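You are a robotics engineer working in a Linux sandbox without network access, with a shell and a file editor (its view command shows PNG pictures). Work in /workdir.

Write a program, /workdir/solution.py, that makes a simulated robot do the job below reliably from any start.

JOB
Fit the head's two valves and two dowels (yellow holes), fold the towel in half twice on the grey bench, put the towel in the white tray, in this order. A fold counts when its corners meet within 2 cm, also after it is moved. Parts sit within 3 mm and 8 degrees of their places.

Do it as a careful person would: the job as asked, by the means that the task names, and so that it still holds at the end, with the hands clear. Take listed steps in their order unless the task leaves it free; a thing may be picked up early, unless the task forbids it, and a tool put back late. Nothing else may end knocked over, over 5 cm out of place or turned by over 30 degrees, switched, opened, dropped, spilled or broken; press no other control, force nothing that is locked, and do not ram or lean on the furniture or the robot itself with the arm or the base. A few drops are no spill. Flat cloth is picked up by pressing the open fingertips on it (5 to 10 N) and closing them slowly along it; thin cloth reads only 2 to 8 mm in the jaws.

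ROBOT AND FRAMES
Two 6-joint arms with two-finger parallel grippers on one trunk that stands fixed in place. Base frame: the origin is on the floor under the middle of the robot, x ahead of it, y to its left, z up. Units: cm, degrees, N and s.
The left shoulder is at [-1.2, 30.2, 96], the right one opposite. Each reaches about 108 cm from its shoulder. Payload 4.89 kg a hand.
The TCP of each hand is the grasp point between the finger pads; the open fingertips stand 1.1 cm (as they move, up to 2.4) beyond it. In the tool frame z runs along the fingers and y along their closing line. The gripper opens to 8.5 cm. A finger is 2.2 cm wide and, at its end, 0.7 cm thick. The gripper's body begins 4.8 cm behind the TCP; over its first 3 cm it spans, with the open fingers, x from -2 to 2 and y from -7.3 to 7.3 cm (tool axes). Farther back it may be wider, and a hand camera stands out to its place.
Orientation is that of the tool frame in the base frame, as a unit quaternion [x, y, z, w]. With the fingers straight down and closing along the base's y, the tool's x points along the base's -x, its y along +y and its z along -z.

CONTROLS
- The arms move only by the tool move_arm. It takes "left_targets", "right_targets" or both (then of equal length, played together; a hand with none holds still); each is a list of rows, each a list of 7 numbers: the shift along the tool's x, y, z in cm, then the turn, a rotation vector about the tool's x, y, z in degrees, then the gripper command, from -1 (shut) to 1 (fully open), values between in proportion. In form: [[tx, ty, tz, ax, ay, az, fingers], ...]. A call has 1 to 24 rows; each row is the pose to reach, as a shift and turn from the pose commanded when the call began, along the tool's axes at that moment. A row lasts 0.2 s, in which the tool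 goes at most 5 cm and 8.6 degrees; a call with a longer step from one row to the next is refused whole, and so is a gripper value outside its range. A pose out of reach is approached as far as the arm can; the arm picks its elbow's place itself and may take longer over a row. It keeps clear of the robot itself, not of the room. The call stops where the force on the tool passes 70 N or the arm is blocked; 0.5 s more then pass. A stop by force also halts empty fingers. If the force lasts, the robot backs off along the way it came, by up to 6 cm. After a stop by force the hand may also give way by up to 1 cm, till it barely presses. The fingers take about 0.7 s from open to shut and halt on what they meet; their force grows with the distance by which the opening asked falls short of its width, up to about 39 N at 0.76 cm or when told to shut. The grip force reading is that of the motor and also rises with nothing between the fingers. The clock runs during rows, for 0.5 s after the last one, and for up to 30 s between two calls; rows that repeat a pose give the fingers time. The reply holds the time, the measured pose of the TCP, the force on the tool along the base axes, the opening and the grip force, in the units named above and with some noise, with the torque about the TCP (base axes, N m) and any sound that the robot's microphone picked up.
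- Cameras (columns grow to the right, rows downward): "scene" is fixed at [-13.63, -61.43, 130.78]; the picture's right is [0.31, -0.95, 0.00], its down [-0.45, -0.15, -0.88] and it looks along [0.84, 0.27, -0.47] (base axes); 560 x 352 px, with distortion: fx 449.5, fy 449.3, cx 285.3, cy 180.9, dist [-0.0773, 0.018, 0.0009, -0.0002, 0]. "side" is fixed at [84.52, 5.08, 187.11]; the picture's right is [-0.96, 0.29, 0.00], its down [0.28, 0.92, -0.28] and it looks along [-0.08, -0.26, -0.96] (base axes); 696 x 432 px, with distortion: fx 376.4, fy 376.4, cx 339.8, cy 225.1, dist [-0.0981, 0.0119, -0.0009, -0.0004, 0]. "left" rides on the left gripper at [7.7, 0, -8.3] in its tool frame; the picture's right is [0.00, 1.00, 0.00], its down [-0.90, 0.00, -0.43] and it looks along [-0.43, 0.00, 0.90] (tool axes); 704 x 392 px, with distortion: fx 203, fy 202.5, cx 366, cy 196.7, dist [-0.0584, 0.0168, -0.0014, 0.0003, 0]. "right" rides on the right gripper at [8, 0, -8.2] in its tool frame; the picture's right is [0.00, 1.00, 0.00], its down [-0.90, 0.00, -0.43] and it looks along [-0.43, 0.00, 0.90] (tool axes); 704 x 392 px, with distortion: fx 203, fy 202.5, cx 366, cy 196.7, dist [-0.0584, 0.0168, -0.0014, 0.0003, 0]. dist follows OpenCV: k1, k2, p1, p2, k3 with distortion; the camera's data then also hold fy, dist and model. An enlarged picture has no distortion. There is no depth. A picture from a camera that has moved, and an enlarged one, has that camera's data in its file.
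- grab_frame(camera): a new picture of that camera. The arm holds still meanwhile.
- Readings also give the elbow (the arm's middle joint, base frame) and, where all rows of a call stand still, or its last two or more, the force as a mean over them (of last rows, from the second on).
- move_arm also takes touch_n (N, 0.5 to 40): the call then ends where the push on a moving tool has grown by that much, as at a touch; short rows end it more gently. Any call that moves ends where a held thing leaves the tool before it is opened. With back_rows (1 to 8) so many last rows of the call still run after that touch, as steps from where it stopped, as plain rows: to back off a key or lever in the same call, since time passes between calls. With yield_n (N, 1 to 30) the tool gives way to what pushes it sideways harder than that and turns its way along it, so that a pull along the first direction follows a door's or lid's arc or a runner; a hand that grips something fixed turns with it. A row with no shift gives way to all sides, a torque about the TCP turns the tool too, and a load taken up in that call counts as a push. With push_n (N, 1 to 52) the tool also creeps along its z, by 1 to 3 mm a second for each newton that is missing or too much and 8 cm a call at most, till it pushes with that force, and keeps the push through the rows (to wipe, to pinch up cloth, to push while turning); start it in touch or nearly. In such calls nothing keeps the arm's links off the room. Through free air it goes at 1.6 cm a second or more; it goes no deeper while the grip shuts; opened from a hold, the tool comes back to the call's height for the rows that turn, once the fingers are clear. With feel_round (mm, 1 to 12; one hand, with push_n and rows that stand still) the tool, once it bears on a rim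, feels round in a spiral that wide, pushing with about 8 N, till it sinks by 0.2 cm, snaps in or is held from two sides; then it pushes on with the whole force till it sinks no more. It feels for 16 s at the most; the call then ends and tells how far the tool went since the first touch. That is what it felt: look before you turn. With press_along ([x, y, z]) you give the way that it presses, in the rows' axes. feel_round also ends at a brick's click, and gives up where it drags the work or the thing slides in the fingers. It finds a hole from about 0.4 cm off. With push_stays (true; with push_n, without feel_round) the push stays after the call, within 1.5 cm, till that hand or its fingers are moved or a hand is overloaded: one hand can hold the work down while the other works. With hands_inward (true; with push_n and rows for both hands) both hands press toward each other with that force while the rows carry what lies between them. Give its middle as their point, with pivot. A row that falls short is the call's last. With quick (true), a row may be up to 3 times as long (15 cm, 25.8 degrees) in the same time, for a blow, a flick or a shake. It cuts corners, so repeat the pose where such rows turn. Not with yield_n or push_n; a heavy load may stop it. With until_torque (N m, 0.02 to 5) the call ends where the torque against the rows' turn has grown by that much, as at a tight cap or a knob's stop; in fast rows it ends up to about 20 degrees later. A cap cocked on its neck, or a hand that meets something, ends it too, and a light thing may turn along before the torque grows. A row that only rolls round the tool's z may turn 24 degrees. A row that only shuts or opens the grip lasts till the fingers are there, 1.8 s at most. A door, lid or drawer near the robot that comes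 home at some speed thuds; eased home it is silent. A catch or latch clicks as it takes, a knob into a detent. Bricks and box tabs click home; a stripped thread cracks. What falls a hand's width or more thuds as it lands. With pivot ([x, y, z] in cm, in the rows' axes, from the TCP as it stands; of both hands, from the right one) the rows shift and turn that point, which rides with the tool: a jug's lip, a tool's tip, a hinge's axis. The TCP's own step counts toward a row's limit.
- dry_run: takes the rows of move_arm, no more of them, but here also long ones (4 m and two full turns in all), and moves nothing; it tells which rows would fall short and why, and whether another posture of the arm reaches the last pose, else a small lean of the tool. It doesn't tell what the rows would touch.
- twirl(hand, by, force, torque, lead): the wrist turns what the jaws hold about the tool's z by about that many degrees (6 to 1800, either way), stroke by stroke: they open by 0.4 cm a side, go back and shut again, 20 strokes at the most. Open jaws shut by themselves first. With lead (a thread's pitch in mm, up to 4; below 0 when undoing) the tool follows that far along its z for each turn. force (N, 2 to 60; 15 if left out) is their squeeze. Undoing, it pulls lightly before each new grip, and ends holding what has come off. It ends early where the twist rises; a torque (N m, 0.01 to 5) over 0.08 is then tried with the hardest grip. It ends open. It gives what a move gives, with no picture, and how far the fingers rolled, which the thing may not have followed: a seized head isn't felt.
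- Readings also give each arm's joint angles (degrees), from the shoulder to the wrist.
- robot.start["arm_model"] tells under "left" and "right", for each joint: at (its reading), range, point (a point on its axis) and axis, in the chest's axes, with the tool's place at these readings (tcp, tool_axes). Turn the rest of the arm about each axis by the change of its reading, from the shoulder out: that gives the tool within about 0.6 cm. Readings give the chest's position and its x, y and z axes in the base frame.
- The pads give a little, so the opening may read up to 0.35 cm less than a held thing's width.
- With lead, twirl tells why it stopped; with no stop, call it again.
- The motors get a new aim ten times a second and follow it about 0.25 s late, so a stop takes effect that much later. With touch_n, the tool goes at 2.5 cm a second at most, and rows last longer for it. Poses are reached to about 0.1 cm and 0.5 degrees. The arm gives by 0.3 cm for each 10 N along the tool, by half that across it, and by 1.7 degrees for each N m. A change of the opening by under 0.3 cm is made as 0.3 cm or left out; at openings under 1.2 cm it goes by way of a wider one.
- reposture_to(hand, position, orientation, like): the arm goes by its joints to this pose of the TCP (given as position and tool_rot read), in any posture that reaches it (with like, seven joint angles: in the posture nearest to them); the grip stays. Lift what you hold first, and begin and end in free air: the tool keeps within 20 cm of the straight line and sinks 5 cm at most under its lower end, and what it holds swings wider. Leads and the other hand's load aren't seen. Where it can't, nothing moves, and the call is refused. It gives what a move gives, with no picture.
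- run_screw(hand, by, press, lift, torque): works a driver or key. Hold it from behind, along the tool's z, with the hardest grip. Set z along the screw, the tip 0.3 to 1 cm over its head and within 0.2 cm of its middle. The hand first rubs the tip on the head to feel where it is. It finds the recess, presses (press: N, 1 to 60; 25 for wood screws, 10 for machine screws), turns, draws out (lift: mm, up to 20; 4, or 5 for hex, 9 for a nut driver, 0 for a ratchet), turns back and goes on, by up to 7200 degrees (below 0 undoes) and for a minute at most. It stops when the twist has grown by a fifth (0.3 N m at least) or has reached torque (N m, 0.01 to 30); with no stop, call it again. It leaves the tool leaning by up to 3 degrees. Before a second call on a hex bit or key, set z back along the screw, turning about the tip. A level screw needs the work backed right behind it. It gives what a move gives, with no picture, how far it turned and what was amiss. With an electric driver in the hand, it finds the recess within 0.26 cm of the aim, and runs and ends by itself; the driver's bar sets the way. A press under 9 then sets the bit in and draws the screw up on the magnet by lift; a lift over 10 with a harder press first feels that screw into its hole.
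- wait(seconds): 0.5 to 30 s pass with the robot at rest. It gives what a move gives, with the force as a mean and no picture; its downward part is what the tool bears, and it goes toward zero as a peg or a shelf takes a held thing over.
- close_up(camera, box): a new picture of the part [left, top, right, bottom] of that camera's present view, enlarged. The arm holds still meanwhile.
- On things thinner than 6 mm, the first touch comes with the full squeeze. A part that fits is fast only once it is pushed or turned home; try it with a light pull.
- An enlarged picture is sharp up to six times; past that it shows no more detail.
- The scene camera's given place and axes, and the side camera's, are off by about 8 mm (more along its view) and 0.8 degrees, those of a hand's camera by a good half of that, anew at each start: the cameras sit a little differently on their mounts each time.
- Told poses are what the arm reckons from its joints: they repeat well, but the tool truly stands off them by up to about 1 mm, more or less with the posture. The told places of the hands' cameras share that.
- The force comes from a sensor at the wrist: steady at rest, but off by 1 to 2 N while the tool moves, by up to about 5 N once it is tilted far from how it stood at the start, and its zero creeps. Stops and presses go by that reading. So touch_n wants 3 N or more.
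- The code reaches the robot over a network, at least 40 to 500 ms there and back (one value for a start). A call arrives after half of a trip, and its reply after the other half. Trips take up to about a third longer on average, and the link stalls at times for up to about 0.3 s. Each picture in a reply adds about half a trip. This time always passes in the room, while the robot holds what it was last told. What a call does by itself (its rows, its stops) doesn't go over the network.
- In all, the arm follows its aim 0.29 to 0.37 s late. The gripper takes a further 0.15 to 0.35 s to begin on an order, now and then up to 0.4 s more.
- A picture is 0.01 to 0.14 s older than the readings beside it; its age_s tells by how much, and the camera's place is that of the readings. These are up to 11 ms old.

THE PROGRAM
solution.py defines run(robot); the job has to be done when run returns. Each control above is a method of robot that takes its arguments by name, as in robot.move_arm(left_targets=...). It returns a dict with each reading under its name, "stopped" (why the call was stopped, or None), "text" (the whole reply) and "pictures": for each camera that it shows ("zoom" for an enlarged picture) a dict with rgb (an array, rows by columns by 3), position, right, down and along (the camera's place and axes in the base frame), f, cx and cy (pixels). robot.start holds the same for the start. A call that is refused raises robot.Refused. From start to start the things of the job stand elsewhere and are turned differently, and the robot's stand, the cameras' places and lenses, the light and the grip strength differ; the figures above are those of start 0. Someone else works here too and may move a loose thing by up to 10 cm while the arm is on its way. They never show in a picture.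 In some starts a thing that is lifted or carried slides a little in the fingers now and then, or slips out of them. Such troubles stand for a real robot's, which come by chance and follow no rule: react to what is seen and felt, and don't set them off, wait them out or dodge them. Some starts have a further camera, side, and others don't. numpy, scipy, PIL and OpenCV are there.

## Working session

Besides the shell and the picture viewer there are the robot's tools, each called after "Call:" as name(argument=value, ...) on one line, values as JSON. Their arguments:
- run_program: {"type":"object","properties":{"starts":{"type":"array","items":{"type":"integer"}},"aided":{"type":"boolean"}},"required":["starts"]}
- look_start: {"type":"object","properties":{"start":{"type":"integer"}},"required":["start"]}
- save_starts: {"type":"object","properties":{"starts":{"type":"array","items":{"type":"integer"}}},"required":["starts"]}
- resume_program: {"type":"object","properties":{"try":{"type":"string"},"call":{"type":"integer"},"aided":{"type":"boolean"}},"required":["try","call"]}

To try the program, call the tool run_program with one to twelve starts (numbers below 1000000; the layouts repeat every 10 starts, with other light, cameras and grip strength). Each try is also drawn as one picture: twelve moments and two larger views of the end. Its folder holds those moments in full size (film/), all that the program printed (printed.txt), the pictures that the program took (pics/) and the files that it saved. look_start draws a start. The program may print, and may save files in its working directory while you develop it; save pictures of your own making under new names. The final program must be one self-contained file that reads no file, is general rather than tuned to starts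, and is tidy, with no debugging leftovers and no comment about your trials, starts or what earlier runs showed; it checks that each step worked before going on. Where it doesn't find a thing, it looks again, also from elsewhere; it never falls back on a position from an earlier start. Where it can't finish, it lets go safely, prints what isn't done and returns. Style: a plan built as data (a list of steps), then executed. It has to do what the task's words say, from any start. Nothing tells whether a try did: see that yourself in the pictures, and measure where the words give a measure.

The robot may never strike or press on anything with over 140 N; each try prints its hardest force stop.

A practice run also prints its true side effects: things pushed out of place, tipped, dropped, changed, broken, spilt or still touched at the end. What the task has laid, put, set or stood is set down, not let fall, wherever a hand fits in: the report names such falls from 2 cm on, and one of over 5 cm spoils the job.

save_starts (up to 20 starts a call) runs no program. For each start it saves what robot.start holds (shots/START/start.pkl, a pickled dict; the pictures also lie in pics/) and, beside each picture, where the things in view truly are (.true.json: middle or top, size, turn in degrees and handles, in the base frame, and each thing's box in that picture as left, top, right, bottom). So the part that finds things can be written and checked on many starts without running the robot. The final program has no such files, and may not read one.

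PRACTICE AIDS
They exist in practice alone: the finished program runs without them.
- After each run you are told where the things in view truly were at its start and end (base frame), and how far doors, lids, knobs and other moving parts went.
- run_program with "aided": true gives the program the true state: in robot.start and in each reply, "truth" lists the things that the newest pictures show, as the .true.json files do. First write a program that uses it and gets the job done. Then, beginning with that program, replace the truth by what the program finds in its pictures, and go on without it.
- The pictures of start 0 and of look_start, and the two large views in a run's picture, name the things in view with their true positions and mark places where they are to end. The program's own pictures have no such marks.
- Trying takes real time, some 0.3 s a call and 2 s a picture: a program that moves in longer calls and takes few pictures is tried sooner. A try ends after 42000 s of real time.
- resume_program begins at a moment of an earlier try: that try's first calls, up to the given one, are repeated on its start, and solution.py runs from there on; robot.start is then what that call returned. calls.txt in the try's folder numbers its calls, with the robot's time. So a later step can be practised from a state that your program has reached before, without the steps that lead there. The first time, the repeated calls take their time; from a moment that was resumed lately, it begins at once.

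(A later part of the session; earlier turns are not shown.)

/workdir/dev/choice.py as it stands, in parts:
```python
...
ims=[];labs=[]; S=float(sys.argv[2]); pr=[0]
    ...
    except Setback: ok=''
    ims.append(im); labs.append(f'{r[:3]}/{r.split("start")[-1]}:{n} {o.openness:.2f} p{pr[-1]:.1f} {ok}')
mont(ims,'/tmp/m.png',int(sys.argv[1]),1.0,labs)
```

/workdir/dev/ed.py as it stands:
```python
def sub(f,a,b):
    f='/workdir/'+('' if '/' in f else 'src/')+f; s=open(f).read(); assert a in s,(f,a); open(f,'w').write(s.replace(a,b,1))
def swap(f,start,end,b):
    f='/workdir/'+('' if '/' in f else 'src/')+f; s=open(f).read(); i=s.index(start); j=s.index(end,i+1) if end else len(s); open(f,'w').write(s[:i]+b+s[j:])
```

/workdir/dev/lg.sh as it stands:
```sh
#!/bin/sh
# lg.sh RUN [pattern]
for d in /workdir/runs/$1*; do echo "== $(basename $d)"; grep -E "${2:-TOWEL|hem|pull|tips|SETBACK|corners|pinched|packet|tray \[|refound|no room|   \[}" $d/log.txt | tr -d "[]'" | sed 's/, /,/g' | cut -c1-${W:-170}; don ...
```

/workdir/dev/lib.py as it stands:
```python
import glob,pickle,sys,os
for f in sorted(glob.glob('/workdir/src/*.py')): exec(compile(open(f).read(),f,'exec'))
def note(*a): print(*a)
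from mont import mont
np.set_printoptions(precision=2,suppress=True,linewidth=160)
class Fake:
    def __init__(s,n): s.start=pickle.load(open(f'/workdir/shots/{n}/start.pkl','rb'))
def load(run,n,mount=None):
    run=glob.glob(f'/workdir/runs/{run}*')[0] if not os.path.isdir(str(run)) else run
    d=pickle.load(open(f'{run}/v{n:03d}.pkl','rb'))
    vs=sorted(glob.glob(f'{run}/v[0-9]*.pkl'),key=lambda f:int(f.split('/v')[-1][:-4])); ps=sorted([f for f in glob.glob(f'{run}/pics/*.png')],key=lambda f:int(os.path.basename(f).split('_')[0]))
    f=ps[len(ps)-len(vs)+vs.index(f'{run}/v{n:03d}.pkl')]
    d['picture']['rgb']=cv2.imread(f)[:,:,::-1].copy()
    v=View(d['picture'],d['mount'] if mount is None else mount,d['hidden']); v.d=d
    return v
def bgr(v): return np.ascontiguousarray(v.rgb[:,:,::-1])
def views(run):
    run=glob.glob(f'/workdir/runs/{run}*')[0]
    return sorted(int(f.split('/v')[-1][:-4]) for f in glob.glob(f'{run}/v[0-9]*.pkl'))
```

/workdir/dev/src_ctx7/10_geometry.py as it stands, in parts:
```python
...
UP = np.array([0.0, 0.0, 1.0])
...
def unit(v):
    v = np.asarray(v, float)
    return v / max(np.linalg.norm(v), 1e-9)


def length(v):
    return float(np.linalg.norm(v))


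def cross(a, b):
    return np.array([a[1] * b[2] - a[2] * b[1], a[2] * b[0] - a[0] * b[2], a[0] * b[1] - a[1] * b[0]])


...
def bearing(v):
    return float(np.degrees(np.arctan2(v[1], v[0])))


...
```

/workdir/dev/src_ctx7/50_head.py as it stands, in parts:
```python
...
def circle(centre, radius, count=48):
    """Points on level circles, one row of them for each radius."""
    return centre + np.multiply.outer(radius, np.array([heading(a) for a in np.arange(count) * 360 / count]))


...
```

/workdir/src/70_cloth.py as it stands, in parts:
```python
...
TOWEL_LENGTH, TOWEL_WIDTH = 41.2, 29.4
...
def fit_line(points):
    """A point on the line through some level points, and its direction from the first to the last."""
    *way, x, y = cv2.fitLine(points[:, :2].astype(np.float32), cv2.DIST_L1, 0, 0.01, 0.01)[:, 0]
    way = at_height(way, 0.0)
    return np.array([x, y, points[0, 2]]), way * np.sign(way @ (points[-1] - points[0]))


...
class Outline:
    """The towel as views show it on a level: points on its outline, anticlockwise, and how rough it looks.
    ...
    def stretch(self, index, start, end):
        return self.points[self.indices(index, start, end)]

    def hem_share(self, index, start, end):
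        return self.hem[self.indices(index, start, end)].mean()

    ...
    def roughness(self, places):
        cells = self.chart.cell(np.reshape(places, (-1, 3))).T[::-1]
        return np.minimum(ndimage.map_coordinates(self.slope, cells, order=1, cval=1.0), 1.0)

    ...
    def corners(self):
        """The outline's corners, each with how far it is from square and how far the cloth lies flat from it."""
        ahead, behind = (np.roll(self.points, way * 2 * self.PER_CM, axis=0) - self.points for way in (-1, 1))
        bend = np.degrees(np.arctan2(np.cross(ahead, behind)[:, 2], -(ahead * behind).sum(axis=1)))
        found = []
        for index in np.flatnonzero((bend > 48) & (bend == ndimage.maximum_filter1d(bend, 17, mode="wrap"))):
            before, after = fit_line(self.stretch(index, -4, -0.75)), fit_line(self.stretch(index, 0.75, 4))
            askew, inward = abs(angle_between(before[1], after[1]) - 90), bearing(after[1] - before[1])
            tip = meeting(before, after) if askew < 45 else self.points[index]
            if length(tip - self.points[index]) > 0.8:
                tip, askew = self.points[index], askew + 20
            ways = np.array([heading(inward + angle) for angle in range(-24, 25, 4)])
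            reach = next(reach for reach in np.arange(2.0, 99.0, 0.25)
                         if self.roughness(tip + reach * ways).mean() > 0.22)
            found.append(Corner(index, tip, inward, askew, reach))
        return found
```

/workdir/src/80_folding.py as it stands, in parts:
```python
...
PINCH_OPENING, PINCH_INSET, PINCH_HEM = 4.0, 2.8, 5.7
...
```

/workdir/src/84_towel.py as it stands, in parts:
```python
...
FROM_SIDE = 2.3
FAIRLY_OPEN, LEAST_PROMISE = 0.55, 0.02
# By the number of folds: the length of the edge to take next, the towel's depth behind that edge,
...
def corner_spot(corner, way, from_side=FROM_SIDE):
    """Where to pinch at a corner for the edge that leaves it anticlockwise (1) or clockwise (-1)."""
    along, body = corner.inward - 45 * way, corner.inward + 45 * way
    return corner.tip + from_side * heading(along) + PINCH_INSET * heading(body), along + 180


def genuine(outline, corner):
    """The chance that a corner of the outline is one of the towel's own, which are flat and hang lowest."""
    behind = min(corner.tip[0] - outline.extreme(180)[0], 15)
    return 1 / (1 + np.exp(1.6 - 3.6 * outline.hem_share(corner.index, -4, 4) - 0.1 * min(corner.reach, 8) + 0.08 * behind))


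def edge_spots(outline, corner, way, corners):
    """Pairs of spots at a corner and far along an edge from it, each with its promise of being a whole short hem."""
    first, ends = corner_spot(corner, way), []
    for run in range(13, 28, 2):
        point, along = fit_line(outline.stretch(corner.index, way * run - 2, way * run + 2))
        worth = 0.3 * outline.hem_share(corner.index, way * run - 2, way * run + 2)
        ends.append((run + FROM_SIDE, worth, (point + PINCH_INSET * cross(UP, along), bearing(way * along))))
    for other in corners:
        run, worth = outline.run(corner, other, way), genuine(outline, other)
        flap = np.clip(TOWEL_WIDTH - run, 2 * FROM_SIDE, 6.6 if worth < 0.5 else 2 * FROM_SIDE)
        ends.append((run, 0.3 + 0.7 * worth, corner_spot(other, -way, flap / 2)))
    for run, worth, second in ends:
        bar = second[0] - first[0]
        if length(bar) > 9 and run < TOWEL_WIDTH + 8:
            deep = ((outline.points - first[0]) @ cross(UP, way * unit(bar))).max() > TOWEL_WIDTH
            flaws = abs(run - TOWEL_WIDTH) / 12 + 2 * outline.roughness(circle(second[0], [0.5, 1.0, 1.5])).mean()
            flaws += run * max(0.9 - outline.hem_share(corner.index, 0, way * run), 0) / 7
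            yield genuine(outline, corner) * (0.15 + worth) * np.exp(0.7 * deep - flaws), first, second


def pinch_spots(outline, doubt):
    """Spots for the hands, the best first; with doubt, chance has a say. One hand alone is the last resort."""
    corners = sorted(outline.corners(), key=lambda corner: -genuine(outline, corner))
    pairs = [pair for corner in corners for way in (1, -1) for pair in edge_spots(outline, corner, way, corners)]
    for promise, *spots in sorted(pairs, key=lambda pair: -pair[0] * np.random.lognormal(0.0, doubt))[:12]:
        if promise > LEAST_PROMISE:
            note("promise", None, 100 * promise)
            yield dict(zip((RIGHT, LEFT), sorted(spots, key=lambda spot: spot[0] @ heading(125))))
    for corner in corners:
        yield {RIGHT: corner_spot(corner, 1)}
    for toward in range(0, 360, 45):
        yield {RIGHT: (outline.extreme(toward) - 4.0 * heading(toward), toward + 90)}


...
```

Call:
run_program(starts=[54,56,57,59], aided=true)

```text
start 54: the program ran to its end; ended at 795 s after 330 calls; force stops 0; side effects: none; picture: runs/070_start54/film.png
truly, at the start (base frame, cm): scraped cylinder head middle [68.7, -32.7, 78.0], turned 25.0 degrees; big lapped valve middle [78.5, -69.7, 73.8], turned 129.0 degrees; small lapped valve middle [70.9, -66.8, 73.7], turned -114.0 degrees; dowel sleeve middle [66.5, -54.1, 77.6], turned -72.0 degrees; dowel sleeve middle [67.5, -57.3, 77.6], turned -72.0 degrees; towel middle [80.1, -4.1, 75.0], its own corners [[80.7, -8.8, 73.1], [91.7, -9.0, 76.1], [86.3, 2.3, 73.1], [65.4, 0.1, 73.1]], 32% lying open; grey bench top [83.5, -28.8, 73.0], turned -90.0 degrees; white tray top [96.7, -55.9, 73.4], turned -91.0 degrees
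truly, at the end (base frame, cm): scraped cylinder head middle [68.7, -32.7, 78.0], turned 25.0 degrees; big lapped valve middle [78.5, -69.7, 73.8], turned 129.0 degrees; small lapped valve middle [70.9, -66.8, 73.7], turned -114.0 degrees; dowel sleeve middle [66.5, -54.1, 77.6], turned -72.0 degrees; dowel sleeve middle [67.5, -57.3, 77.6], turned -72.0 degrees; towel middle [84.7, -6.3, 74.1], its own corners [[93.2, 10.6, 73.1], [74.2, 11.0, 73.5], [83.8, -13.0, 73.1], [90.6, -17.7, 73.1]], 47% lying open; grey bench top [83.5, -28.8, 73.0], turned -90.0 degrees; white tray top [96.7, -55.9, 73.4], turned -91.0 degrees; duct tape middle [88.4, 35.6, 112.1], turned -91.0 degrees
spread: the towel does not lie open
spread: the towel's near edge does not lie flat
spread: the hands have no room to carry the towel
clear: the hands have no room to carry the towel
spread: the left hand did not arrive (stopped in row 7 (right hand): the held thing left the tool; the commanded pose is now the measured one)
spread: the towel's near edge does not lie flat
spread: the towel's near edge does not lie flat

start 56: the program ran to its end; ended at 254 s after 120 calls; force stops 0; side effects: none; picture: runs/070_start56/film.png
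truly, at the start (base frame, cm): scraped cylinder head middle [70.4, -42.0, 78.0], turned -14.0 degrees; big lapped valve middle [76.3, -59.1, 73.8], turned -70.0 degrees; small lapped valve middle [62.7, -59.8, 73.7], turned 86.0 degrees; dowel sleeve middle [68.7, -65.1, 77.6], turned -93.0 degrees; dowel sleeve middle [68.5, -68.5, 77.6], turned -93.0 degrees; towel middle [76.1, -12.8, 74.9], its own corners [[75.7, -16.2, 73.1], [83.9, -20.7, 75.8], [84.2, -5.9, 73.1], [63.2, -5.2, 73.1]], 29% lying open; grey bench top [83.5, -28.8, 73.0], turned -90.0 degrees; white tray top [94.6, -52.8, 73.4], turned -91.0 degrees
truly, at the end (base frame, cm): scraped cylinder head middle [70.4, -42.0, 78.0], turned -14.0 degrees; big lapped valve middle [76.3, -59.1, 73.8], turned -70.0 degrees; small lapped valve middle [62.7, -59.8, 73.7], turned 86.0 degrees; towel middle [88.2, -10.5, 73.7], its own corners [[101.1, 8.3, 73.1], [77.5, 8.2, 73.1], [81.0, -21.5, 73.1], [99.6, -24.1, 73.1]], 62% lying open; grey bench top [83.5, -28.8, 73.0], turned -90.0 degrees; white tray top [94.6, -52.8, 73.4], turned -91.0 degrees; white tray middle [94.6, -52.8, 74.4], turned -91.0 degrees
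spread: the towel's near edge does not lie flat
spread: row 11 steps farther than a row can; nothing moved
spread: the right hand did not arrive (right hand out of reach, approached as far as the arm can)
spread: the right hand did not arrive (right hand out of reach, approached as far as the arm can)
spread: the right hand did not arrive (right hand out of reach, approached as far as the arm can)
spread: the right hand did not arrive (right hand out of reach, approached as far as the arm can)
spread: the right hand did not arrive (right hand out of reach, approached as far as the arm can)

start 57: the program ran to its end; ended at 759 s after 321 calls; force stops 0; side effects: none; picture: runs/070_start57/film.png
truly, at the start (base frame, cm): scraped cylinder head middle [69.0, -36.9, 78.0], turned 57.0 degrees; big lapped valve middle [82.4, -61.4, 73.8], turned 4.0 degrees; small lapped valve middle [69.1, -55.0, 73.7], turned -34.0 degrees; dowel sleeve middle [64.0, -64.8, 77.6], turned -79.0 degrees; dowel sleeve middle [64.6, -68.1, 77.6], turned -79.0 degrees; towel middle [85.4, -5.6, 74.7], its own corners [[84.4, -10.0, 73.1], [90.6, -15.5, 75.3], [91.8, -2.9, 73.4], [73.1, 5.1, 73.1]], 33% lying open; grey bench top [83.5, -28.8, 73.0], turned -90.0 degrees; white tray top [97.1, -55.2, 73.4], turned -90.0 degrees; valve block middle [69.0, -65.6, 75.2], turned -79.0 degrees
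truly, at the end (base frame, cm): scraped cylinder head middle [69.0, -36.9, 78.0], turned 57.0 degrees; big lapped valve middle [82.4, -61.4, 73.8], turned 4.0 degrees; small lapped valve middle [69.1, -55.0, 73.7], turned -34.0 degrees; dowel sleeve middle [64.0, -64.8, 77.6], turned -79.0 degrees; dowel sleeve middle [64.6, -68.1, 77.6], turned -79.0 degrees; towel middle [83.5, -12.5, 73.8], its own corners [[94.2, -1.1, 73.5], [100.6, -16.0, 76.7], [63.3, -17.2, 73.1], [66.5, -0.3, 74.1]], 55% lying open; grey bench top [83.5, -28.8, 73.0], turned -90.0 degrees; white tray top [97.1, -55.2, 73.4], turned -90.0 degrees
spread: the towel's near edge does not lie flat
spread: the towel's near edge does not lie flat
spread: the towel's near edge does not lie flat
spread: the towel's near edge does not lie flat
spread: the towel's near edge does not lie flat
spread: the towel's near edge does not lie flat
spread: the towel's near edge does not lie flat

start 59: the program ran to its end; ended at 596 s after 261 calls; force stops 0; side effects: shop towel is still touched; picture: runs/070_start59/film.png
truly, at the start (base frame, cm): scraped cylinder head middle [68.0, -43.0, 78.0], turned 64.0 degrees; big lapped valve middle [67.8, -70.5, 73.8], turned -82.0 degrees; small lapped valve middle [78.0, -64.7, 73.7], turned 173.0 degrees; dowel sleeve middle [64.4, -61.2, 77.6], turned -82.0 degrees; dowel sleeve middle [64.8, -64.6, 77.6], turned -82.0 degrees; towel middle [79.3, -6.9, 74.7], its own corners [[78.3, -9.4, 73.1], [84.6, -16.0, 75.9], [92.5, -3.9, 73.1], [70.6, 5.3, 73.1]], 31% lying open; grey bench top [83.5, -28.8, 73.0], turned -90.0 degrees; white tray top [96.1, -48.6, 73.4], turned -89.0 degrees; valve block middle [69.3, -62.3, 75.2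], turned -82.0 degrees
truly, at the end (base frame, cm): scraped cylinder head middle [68.0, -43.0, 78.0], turned 64.0 degrees; big lapped valve middle [67.8, -70.5, 73.8], turned -82.0 degrees; small lapped valve middle [78.0, -64.7, 73.7], turned 173.0 degrees; dowel sleeve middle [64.4, -61.2, 77.6], turned -82.0 degrees; dowel sleeve middle [64.8, -64.6, 77.6], turned -82.0 degrees; towel middle [87.1, -16.2, 75.1], its own corners [[92.6, 3.9, 73.7], [80.2, -7.8, 73.3], [83.0, -20.6, 73.1], [86.0, -18.8, 74.0]], 22% lying open; grey bench top [83.5, -28.8, 73.0], turned -90.0 degrees; white tray top [96.1, -48.6, 73.4], turned -89.0 degrees; white tray middle [96.1, -48.6, 74.4], turned -89.0 degrees; valve block middle [69.3, -62.3, 75.2], turned -82.0 degrees
spread: row 5 steps farther than a row can; nothing moved
spread: the towel does not lie open
spread: the towel does not lie open
spread: row 8 steps farther than a row can; nothing moved
spread: the right hand did not arrive (right hand out of reach, approached as far as the arm can)
clear: the hands have no room to carry the towel
spread: the right hand did not arrive (right hand out of reach, approached as far as the arm can)
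clear: the hands have no room to carry the towel
```

```bash
cd /workdir; python3 dev/states.py 6 5.3 070; W=200 dev/lg.sh 070_start56 "TOWEL|SETBACK|pinched|spots|pull|hem| at |   \[" | head -40
```

```text
== 070_start56
  TOWEL  75.7,-16.2,73.1,83.9,-20.7,75.8,84.2,-5.9,73.1,63.2,-5.2,73.1 0.29 79.2
35 55s spots {right: 77.56,-4.02,73.2,-16.64,left: 66.66,-6.59,73.2,210.45} {right: 77.56,-4.02,73.2,-19.16,5.73,163.36,left: 66.66,-6.59,73.2,12.93,7.6,30.45}
44 87s pinched right,73.49,1.6,0.5,6.2,0.29 left,73.43,-0.4,0.1,6.7,0.24
46 95s at 65.21,-8.92,112.43,-1.09,10.98 right,-18.0,11.0,90.0,0.24 left,28.0,-7.0,-90.0,0.24
48 100s at 65.2,-8.93,112.47,-1.36,14.81 right,-8.0,4.0,89.0,0.24 left,23.0,-9.0,-91.0,0.24
49 101s pull 14.81
  TOWEL hanging 65.2,-2.8,76.6,67.8,-19.4,76.2,69.5,-20.6,108.5,66.7,0.2,111.6 0.1 115.1
52 109s at 69.32,-8.98,103.47,-0.12,14.25 right,-13.0,3.0,90.0,0.24 left,23.0,-10.0,-90.0,0.24
54 109s hem 7.88
  TOWEL  56.9,-1.9,69.8,56.8,-18.6,70.1,74.0,-17.6,98.9,70.6,0.0,102.6 0.26 106.0
55 112s at 70.79,-9.06,104.49,0.07,14.18 right,-13.0,3.0,90.0,0.24 left,23.0,-9.0,-91.0,0.24
57 112s hem 8.44
  TOWEL  56.7,-1.5,72.0,56.4,-18.4,72.5,75.8,-17.7,100.0,72.1,-0.1,103.6 0.27 107.0
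58 114s at 72.33,-9.07,105.49,-0.1,14.18 right,-13.0,3.0,90.0,0.24 left,28.0,-5.0,-90.0,0.24
60 114s hem 0.0
  TOWEL  67.7,-0.7,73.1,65.1,-19.5,73.1,76.9,-18.2,100.7,73.6,0.0,104.8 0.17 108.0
62 123s at 94.25,-9.11,77.48,-0.44,14.2 right,2.0,8.0,90.0,0.24 left,57.0,16.0,-90.0,0.24
64 127s at 94.22,-9.08,85.46,-0.54,14.17 right,2.0,8.0,89.0,4.04 left,57.0,15.0,-91.0,4.04
  TOWEL  64.9,-0.4,73.1,65.1,-18.9,73.1,98.3,-22.1,73.1,96.2,-0.6,73.1 0.55 75.8
71 141s SETBACK Setback("the towels near edge does not lie flat") 
72 143s spots {right: 93.96,-3.59,73.2,4.26,left: 67.03,-3.51,73.2,175.34} {right: 93.96,-3.59,73.2,12.4,8.44,-145.74,left: 67.03,-3.51,73.2,4.98,-0.41,-4.66}
80 175s pinched right,73.48,-1.8,-0.9,7.2,0.32 left,73.27,0.7,1.5,8.3,0.24
82 184s at 65.29,-8.98,112.57,0.12,26.95 right,-41.0,52.0,-200.0,0.32 left,10.0,-1.0,-90.0,0.24
84 187s at 65.28,-9.02,112.55,0.02,27.9 right,-36.0,52.0,-200.0,0.32 left,10.0,5.0,-90.0,0.24
84 187s pull 27.9
  TOWEL hanging 66.3,7.2,111.7,64.1,7.8,87.4,67.4,-21.4,88.2,68.7,-22.2,110.4 0.19 114.3
87 195s at 69.25,-8.94,103.57,-0.17,27.47 right,-41.0,52.0,-200.0,0.32 left,17.0,5.0,-90.0,0.24
89 195s hem 0.0
  TOWEL  70.4,7.0,102.8,67.2,7.7,78.4,71.0,-20.9,79.2,72.4,-21.8,101.1 0.19 105.3
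90 200s SETBACK Refused(row 11 steps farther than a row can; nothing moved)   File "solution.py",line 373,in call
93 209s at 65.37,-9.01,116.22,0.01,27.5 right,-8.0,59.0,-200.0,0.29 left,12.0,4.0,-90.0,0.24
95 212s at 65.35,-9.05,116.21,-0.03,28.0 right,-9.0,59.0,-200.0,0.29 left,12.0,4.0,-90.0,0.24
95 212s pull 28.0
  TOWEL hanging 66.6,7.1,115.5,64.5,8.2,91.0,67.6,-20.4,92.1,69.3,-22.8,115.2 0.19 117.6
98 220s at 69.32,-9.0,107.17,0.07,27.55 right,-31.0,54.0,-200.0,0.29 left,17.0,3.0,-90.0,0.24
100 220s hem 0.0
  TOWEL  70.5,6.9,106.5,69.3,7.8,81.9,71.8,-20.5,83.5,72.8,-22.1,105.2 0.18 108.9
102 229s at 94.33,-9.0,77.46,0.12,27.47 right,-3.0,69.0,-188.0,0.29 left,44.0,42.0,-90.0,0.24
   104 None {right hand out of reach,approached as far as the arm can: row 4 (row 4: joint 6 at its end (1 is at the shoulder); short by 0.1 cm and 7.0 degrees)}
```

View /tmp/m.png

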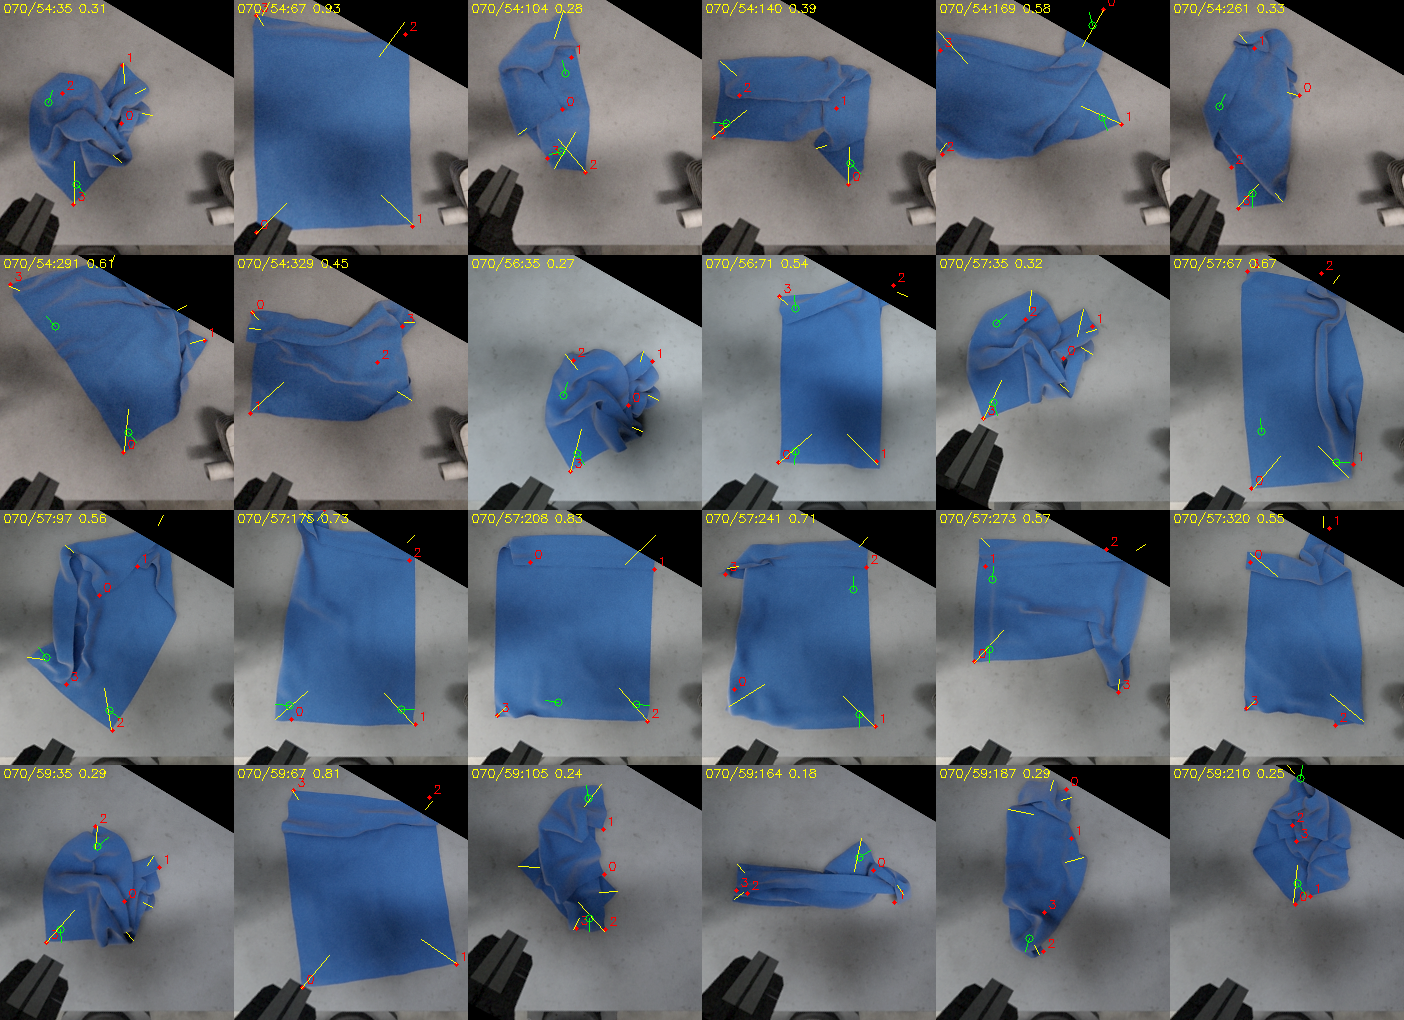

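```bash
cd /workdir
cat > dev/p1.py <<'E'
from ed import *
swap('84_towel.py','def edge_spots(','def pinch_spots(','''def edge_spots(outline, corner, way, corners):
    """Pairs of spots at a corner and far along an edge from it, each with its promise of being a whole short hem."""
    first, ends = corner_spot(corner, way), []
    others = [(outline.run(corner, other, way), genuine(outline, other), other) for other in corners]
    for run in range(13, 28, 2):
        point, along = fit_line(outline.stretch(corner.index, way * run - 2, way * run + 2))
        place = point + PINCH_INSET * cross(UP, along)
        worth = 0.1 + 0.2 * outline.hem_share(corner.index, way * run - 2, way * run + 2)
        worth *= run / TOWEL_WIDTH * np.exp(-outline.roughness(circle(place, [0.5, 1.0, 1.5])).mean())
        ends.append((run + FROM_SIDE, worth, (place, bearing(way * along))))
    for run, chance, other in others:
        flap = np.clip(TOWEL_WIDTH - run, 2 * FROM_SIDE, 6.6 if chance < 0.5 else 2 * FROM_SIDE)
        ends.append((run, 0.3 + 0.7 * chance, corner_spot(other, -way, flap / 2)))
    for run, worth, second in ends:
        bar = second[0] - first[0]
        if length(bar) > 8.5 and run < TOWEL_WIDTH + 8:
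            breadth, depth = (np.ptp(outline.points @ unit(line)) for line in (bar, cross(UP, bar)))
            gaps = run * max(0.9 - outline.hem_share(corner.index, 0, way * run), 0)
            flaws = max((TOWEL_WIDTH - run) / 20, (run - TOWEL_WIDTH) / 5) + gaps / 14
            flaws += np.clip((breadth - depth) / 10, -1.2, 1.2)
            worth *= np.prod([1 - chance for passed, chance, _ in others if 0 < passed < run])
            yield genuine(outline, corner) * worth * np.exp(-flaws), first, second


''')
sub('70_cloth.py','(bend > 48)','(bend > 44)')
sub('84_towel.py','0.55, 0.02','0.55, 0.005')
sub('dev/choice.py',"    ims.append(im)","""    k=[int(np.argmin(d)) if d.min()<5.5 else '-' for d in (np.linalg.norm((C-p)[:,:2],axis=1) for p,_ in s.values())]; kind=''.join(sorted(map(str,k)))
    print(f'{r[:3]}/{r.split("start")[-1]}:{n}',kind,ok,end='; ')
    if os.environ.get('BAD') and (kind in ('01','23') or ok): continue
    ims.append(im)""")
E
python3 dev/p1.py; BAD=1 python3 dev/choice.py 6 5.3 067 069 070; grep -n "def between" -A12 src/10_geometry.py
```

```text
067/46:302 23 ; 067/46:339 03 ; 067/46:371 -0 ; 067/46:401 23 ; 067/46:459 12 ; 067/47:269 23 ; 067/47:299 03 ; 067/47:329 03 ; 067/47:363 03 OK; 067/49:287 23 ; 067/49:331 12 ; 067/49:370 13 ; 067/49:400 03 ; 067/49:436 02 ; 069/50:35 23 ; 069/50:58 23 ; 069/50:81 23 ; 069/50:104 03 ; 069/50:127 23 ; 069/50:149 -1 ; 069/50:171 02 ; 070/54:35 -3 ; 070/54:67 01 OK; 070/54:104 -2 ; 070/54:140 23 ; 070/54:169 01 ; 070/54:261 -3 ; 070/54:291 23 ; 070/54:329 01 ; 070/56:35 23 ; 070/56:71 01 ; 070/57:35 23 ; 070/57:67 01 ; 070/57:97 23 ; 070/57:175 01 ; 070/57:208 23 ; 070/57:241 01 ; 070/57:273 01 ; 070/57:320 23 ; 070/59:35 23 ; 070/59:67 01 OK; 070/59:105 -3 ; 070/59:164 02 ; 070/59:187 -2 ; 070/59:210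 -1 ; 95:def between(start, end, step, angle):
96-    """The poses after start up to end, at most step cm and angle degrees apart."""
97-    change = end - start
98-    count = max(length(change[:3]) / step, 1.1 * length(change[3:]) / angle, 1.0)
99-    return np.linspace(start, end, int(np.ceil(count)) + 1)[1:]
100-
101-
102-def climb(score, start, steps, rounds=200):
103-    """The values near start at which the score is highest, and that score."""
104-    start, steps = np.asarray(start, float), np.asarray(steps, float)
105-    simplex = np.vstack([np.zeros(len(start)), np.eye(len(start))])
106-    fit = minimize(lambda v: -score(start + v * steps), simplex[0], method="Nelder-Mead",
107-                   options={"initial_simplex": simplex, "xatol": 0.03, "fatol": np.inf, "maxfev": rounds})
```

View /tmp/m.png

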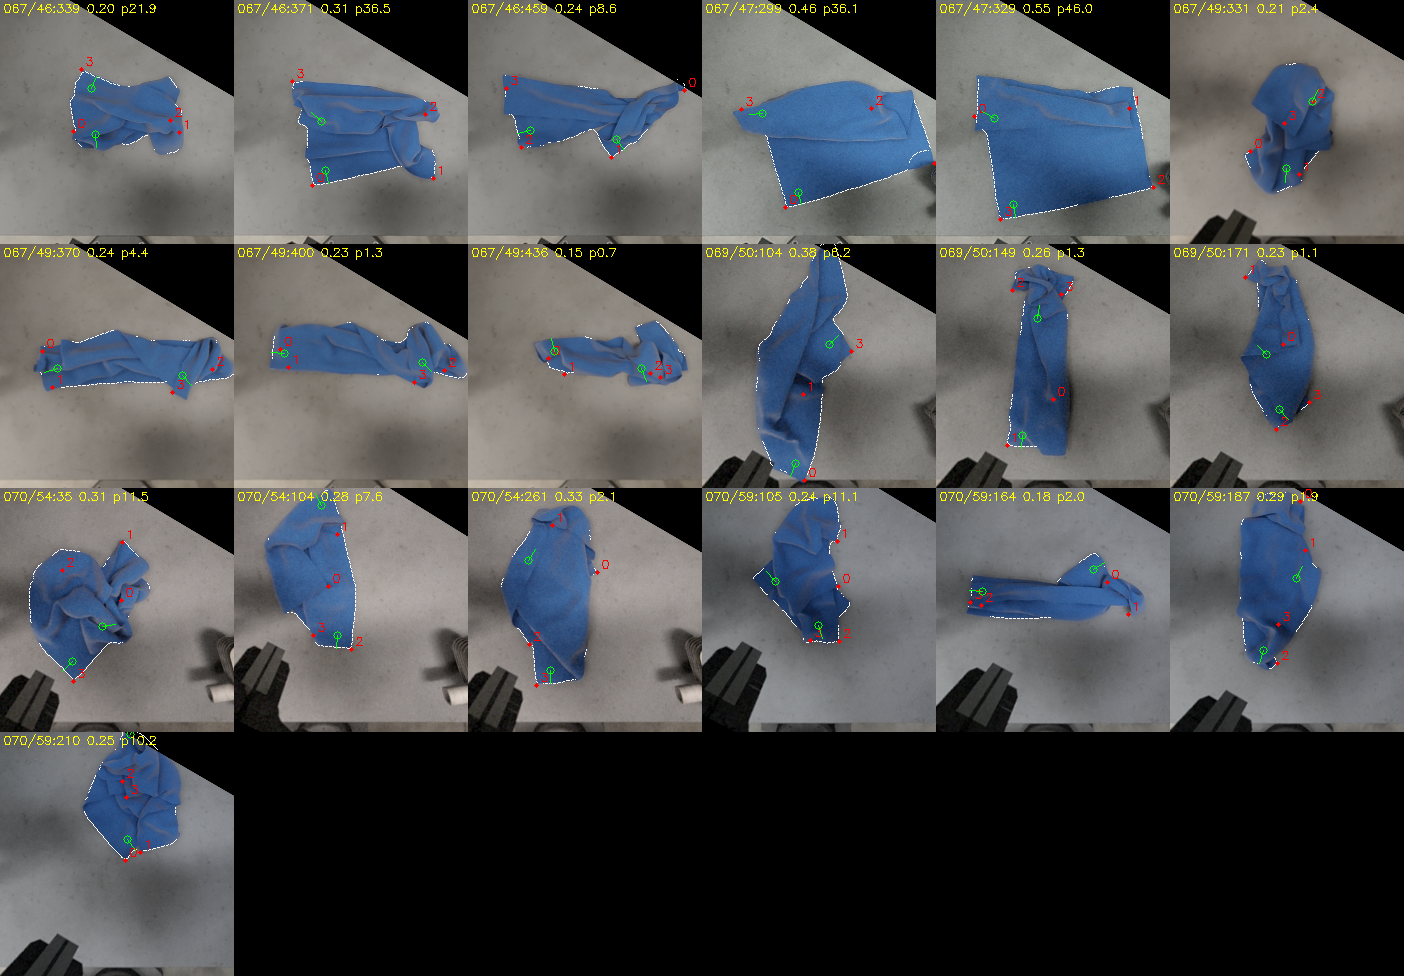

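```bash
cd /workdir && W=190 dev/lg.sh 070_start59 "SETBACK|spots|no room| at |   \[" | tail -32 | head -20; W=190 dev/lg.sh 070_start54 "SETBACK|spots|no room| at |   \[" | awk '$1>=169 && $1<=200' | head -16;  W=190 dev/lg.sh 070_start56 "SETBACK|   \[" | sed -n 4,8p
```

```text
178 406s at 94.3,-9.0,77.53,0.0,0.0 right,10.0,0.0,90.0,0.32
180 410s at 94.34,-8.99,85.51,0.0,0.0 right,10.0,0.0,90.0,4.05
187 420s SETBACK Setback(the towel does not lie open) 
188 422s spots {right: 71.24,-3.52,73.2,163.43} {right: 71.24,-3.52,73.2,-0.0,0.0,-16.57}
196 446s at 65.32,-8.97,124.84,0.0,0.0 right,0.0,-0.0,-90.0,0.32
199 454s at 69.24,-9.0,115.83,0.0,0.0 right,0.0,-0.0,-90.0,0.32
201 462s at 94.34,-9.0,77.43,0.0,0.0 right,10.0,-0.0,-90.0,0.32
203 466s at 94.32,-8.99,85.37,0.0,0.0 right,10.0,-0.0,-90.0,4.0
210 478s SETBACK Setback(the towel does not lie open) 
211 479s spots {right: 101.41,-10.62,73.2,-6.62,left: 81.61,-9.97,73.2,218.95} {right: 101.41,-10.62,73.2,17.9,24.08,-126.62,left: 81.61,-9.97,73.2,24.7,3.89,8.95}
223 528s at 65.4,-8.94,112.56,0.1,19.52 right,-37.0,60.0,-205.0,0.2 left,13.0,-2.0,-90.0,0.24
225 532s at 65.36,-8.93,112.52,-0.07,23.92 right,-29.0,61.0,-206.0,0.2 left,10.0,-2.0,-90.0,0.24
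227 535s at 65.34,-8.94,112.51,-0.07,24.49 right,-29.0,61.0,-206.0,0.2 left,9.0,1.0,-90.0,0.24
231 544s at 69.3,-9.02,103.52,-0.04,24.01 right,-33.0,61.0,-205.0,0.2 left,19.0,1.0,-90.0,0.24
233 544s no room right {right: 94.29,-21.03,77.5,3.73,70.51,-193.24,left: 94.31,2.98,77.5,42.14,38.22,-90.04} 0.49
234 549s SETBACK Refused(row 8 steps farther than a row can; nothing moved)   File "solution.py",line 373,in call
237 558s at 65.34,-9.03,116.2,0.07,23.99 right,-12.0,65.0,-205.0,0.2 left,12.0,-1.0,-90.0,0.24
239 561s at 65.34,-8.94,116.21,0.14,24.92 right,-8.0,65.0,-205.0,0.2 left,9.0,-2.0,-90.0,0.24
241 564s at 65.35,-8.9,116.27,0.32,25.27 right,-6.0,66.0,-205.0,0.2 left,8.0,-0.0,-90.0,0.27
245 573s at 69.24,-8.96,107.22,0.15,24.71 right,-33.0,61.0,-206.0,0.2 left,18.0,-0.0,-90.0,0.24
169 398s SETBACK Setback("the towels near edge does not lie flat") 
170 400s spots {right: 99.17,-15.49,73.2,375.22,left: 81.8,-17.29,73.2,201.85} {right: 99.17,-15.49,73.2,7.65,29.01,-104.78,left: 81.8,-17.29,73.2,14.85,-2.13,-8.15}
180 446s at 65.35,-3.77,112.5,-0.11,17.68 right,-17.0,81.0,-225.0,0.29 left,10.0,3.0,-90.0,0.24
182 451s at 65.31,-3.83,112.46,-0.1,22.37 right,-12.0,81.0,-226.0,0.29 left,20.0,3.0,-90.0,0.24
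184 455s at 65.29,-3.8,112.49,-0.22,23.4 right,-12.0,81.0,-225.0,0.29 left,22.0,2.0,-90.0,0.24
186 457s at 65.35,-3.79,112.47,-0.23,20.01 right,-17.0,81.0,-225.0,0.29 left,17.0,2.0,-90.0,0.24
187 459s at 65.34,-3.78,112.5,-0.3,20.03 right,-17.0,81.0,-225.0,0.29 left,17.0,2.0,-90.0,0.24
189 463s at 65.36,-3.83,112.49,-0.12,23.2 right,-12.0,81.0,-225.0,0.29 left,25.0,2.0,-90.0,0.24
191 466s at 65.37,-3.8,112.53,-0.34,19.84 right,-17.0,81.0,-225.0,0.29 left,14.0,2.0,-90.0,0.24
193 473s at 65.34,-3.8,112.54,-0.23,19.66 right,-17.0,81.0,-225.0,0.29 left,15.0,2.0,90.0,0.24
195 476s at 65.33,-3.78,112.48,-0.19,19.83 right,-16.0,81.0,-225.0,0.29 left,13.0,2.0,90.0,0.24
197 479s at 65.29,-3.76,112.54,0.36,20.03 right,-14.0,81.0,-225.0,0.29 left,11.0,2.0,89.0,0.24
199 482s at 65.28,-3.77,112.53,0.39,20.21 right,-14.0,81.0,-225.0,0.29 left,11.0,2.0,90.0,0.24
   104 None {right hand out of reach,approached as far as the arm can: row 4 (row 4: joint 6 at its end (1 is at the shoulder); short by 0.1 cm and 7.0 degrees)}
   106 None {right hand out of reach,approached as far as the arm can: row 1 (row 1: joint 6 at its end (1 is at the shoulder); short by 0.3 cm and 6.0 degrees)}
106 238s SETBACK Setback(the right hand did not arrive (right hand out of reach,approached as far as the arm can)) 
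   109 None {right hand out of reach,approached as far as the arm can: row 1 (row 1: joint 6 at its end (1 is at the shoulder); short by 0.3 cm and 6.0 degrees)}
109 241s SETBACK Setback(the right hand did not arrive (right hand out of reach,approached as far as the arm can)) 
```

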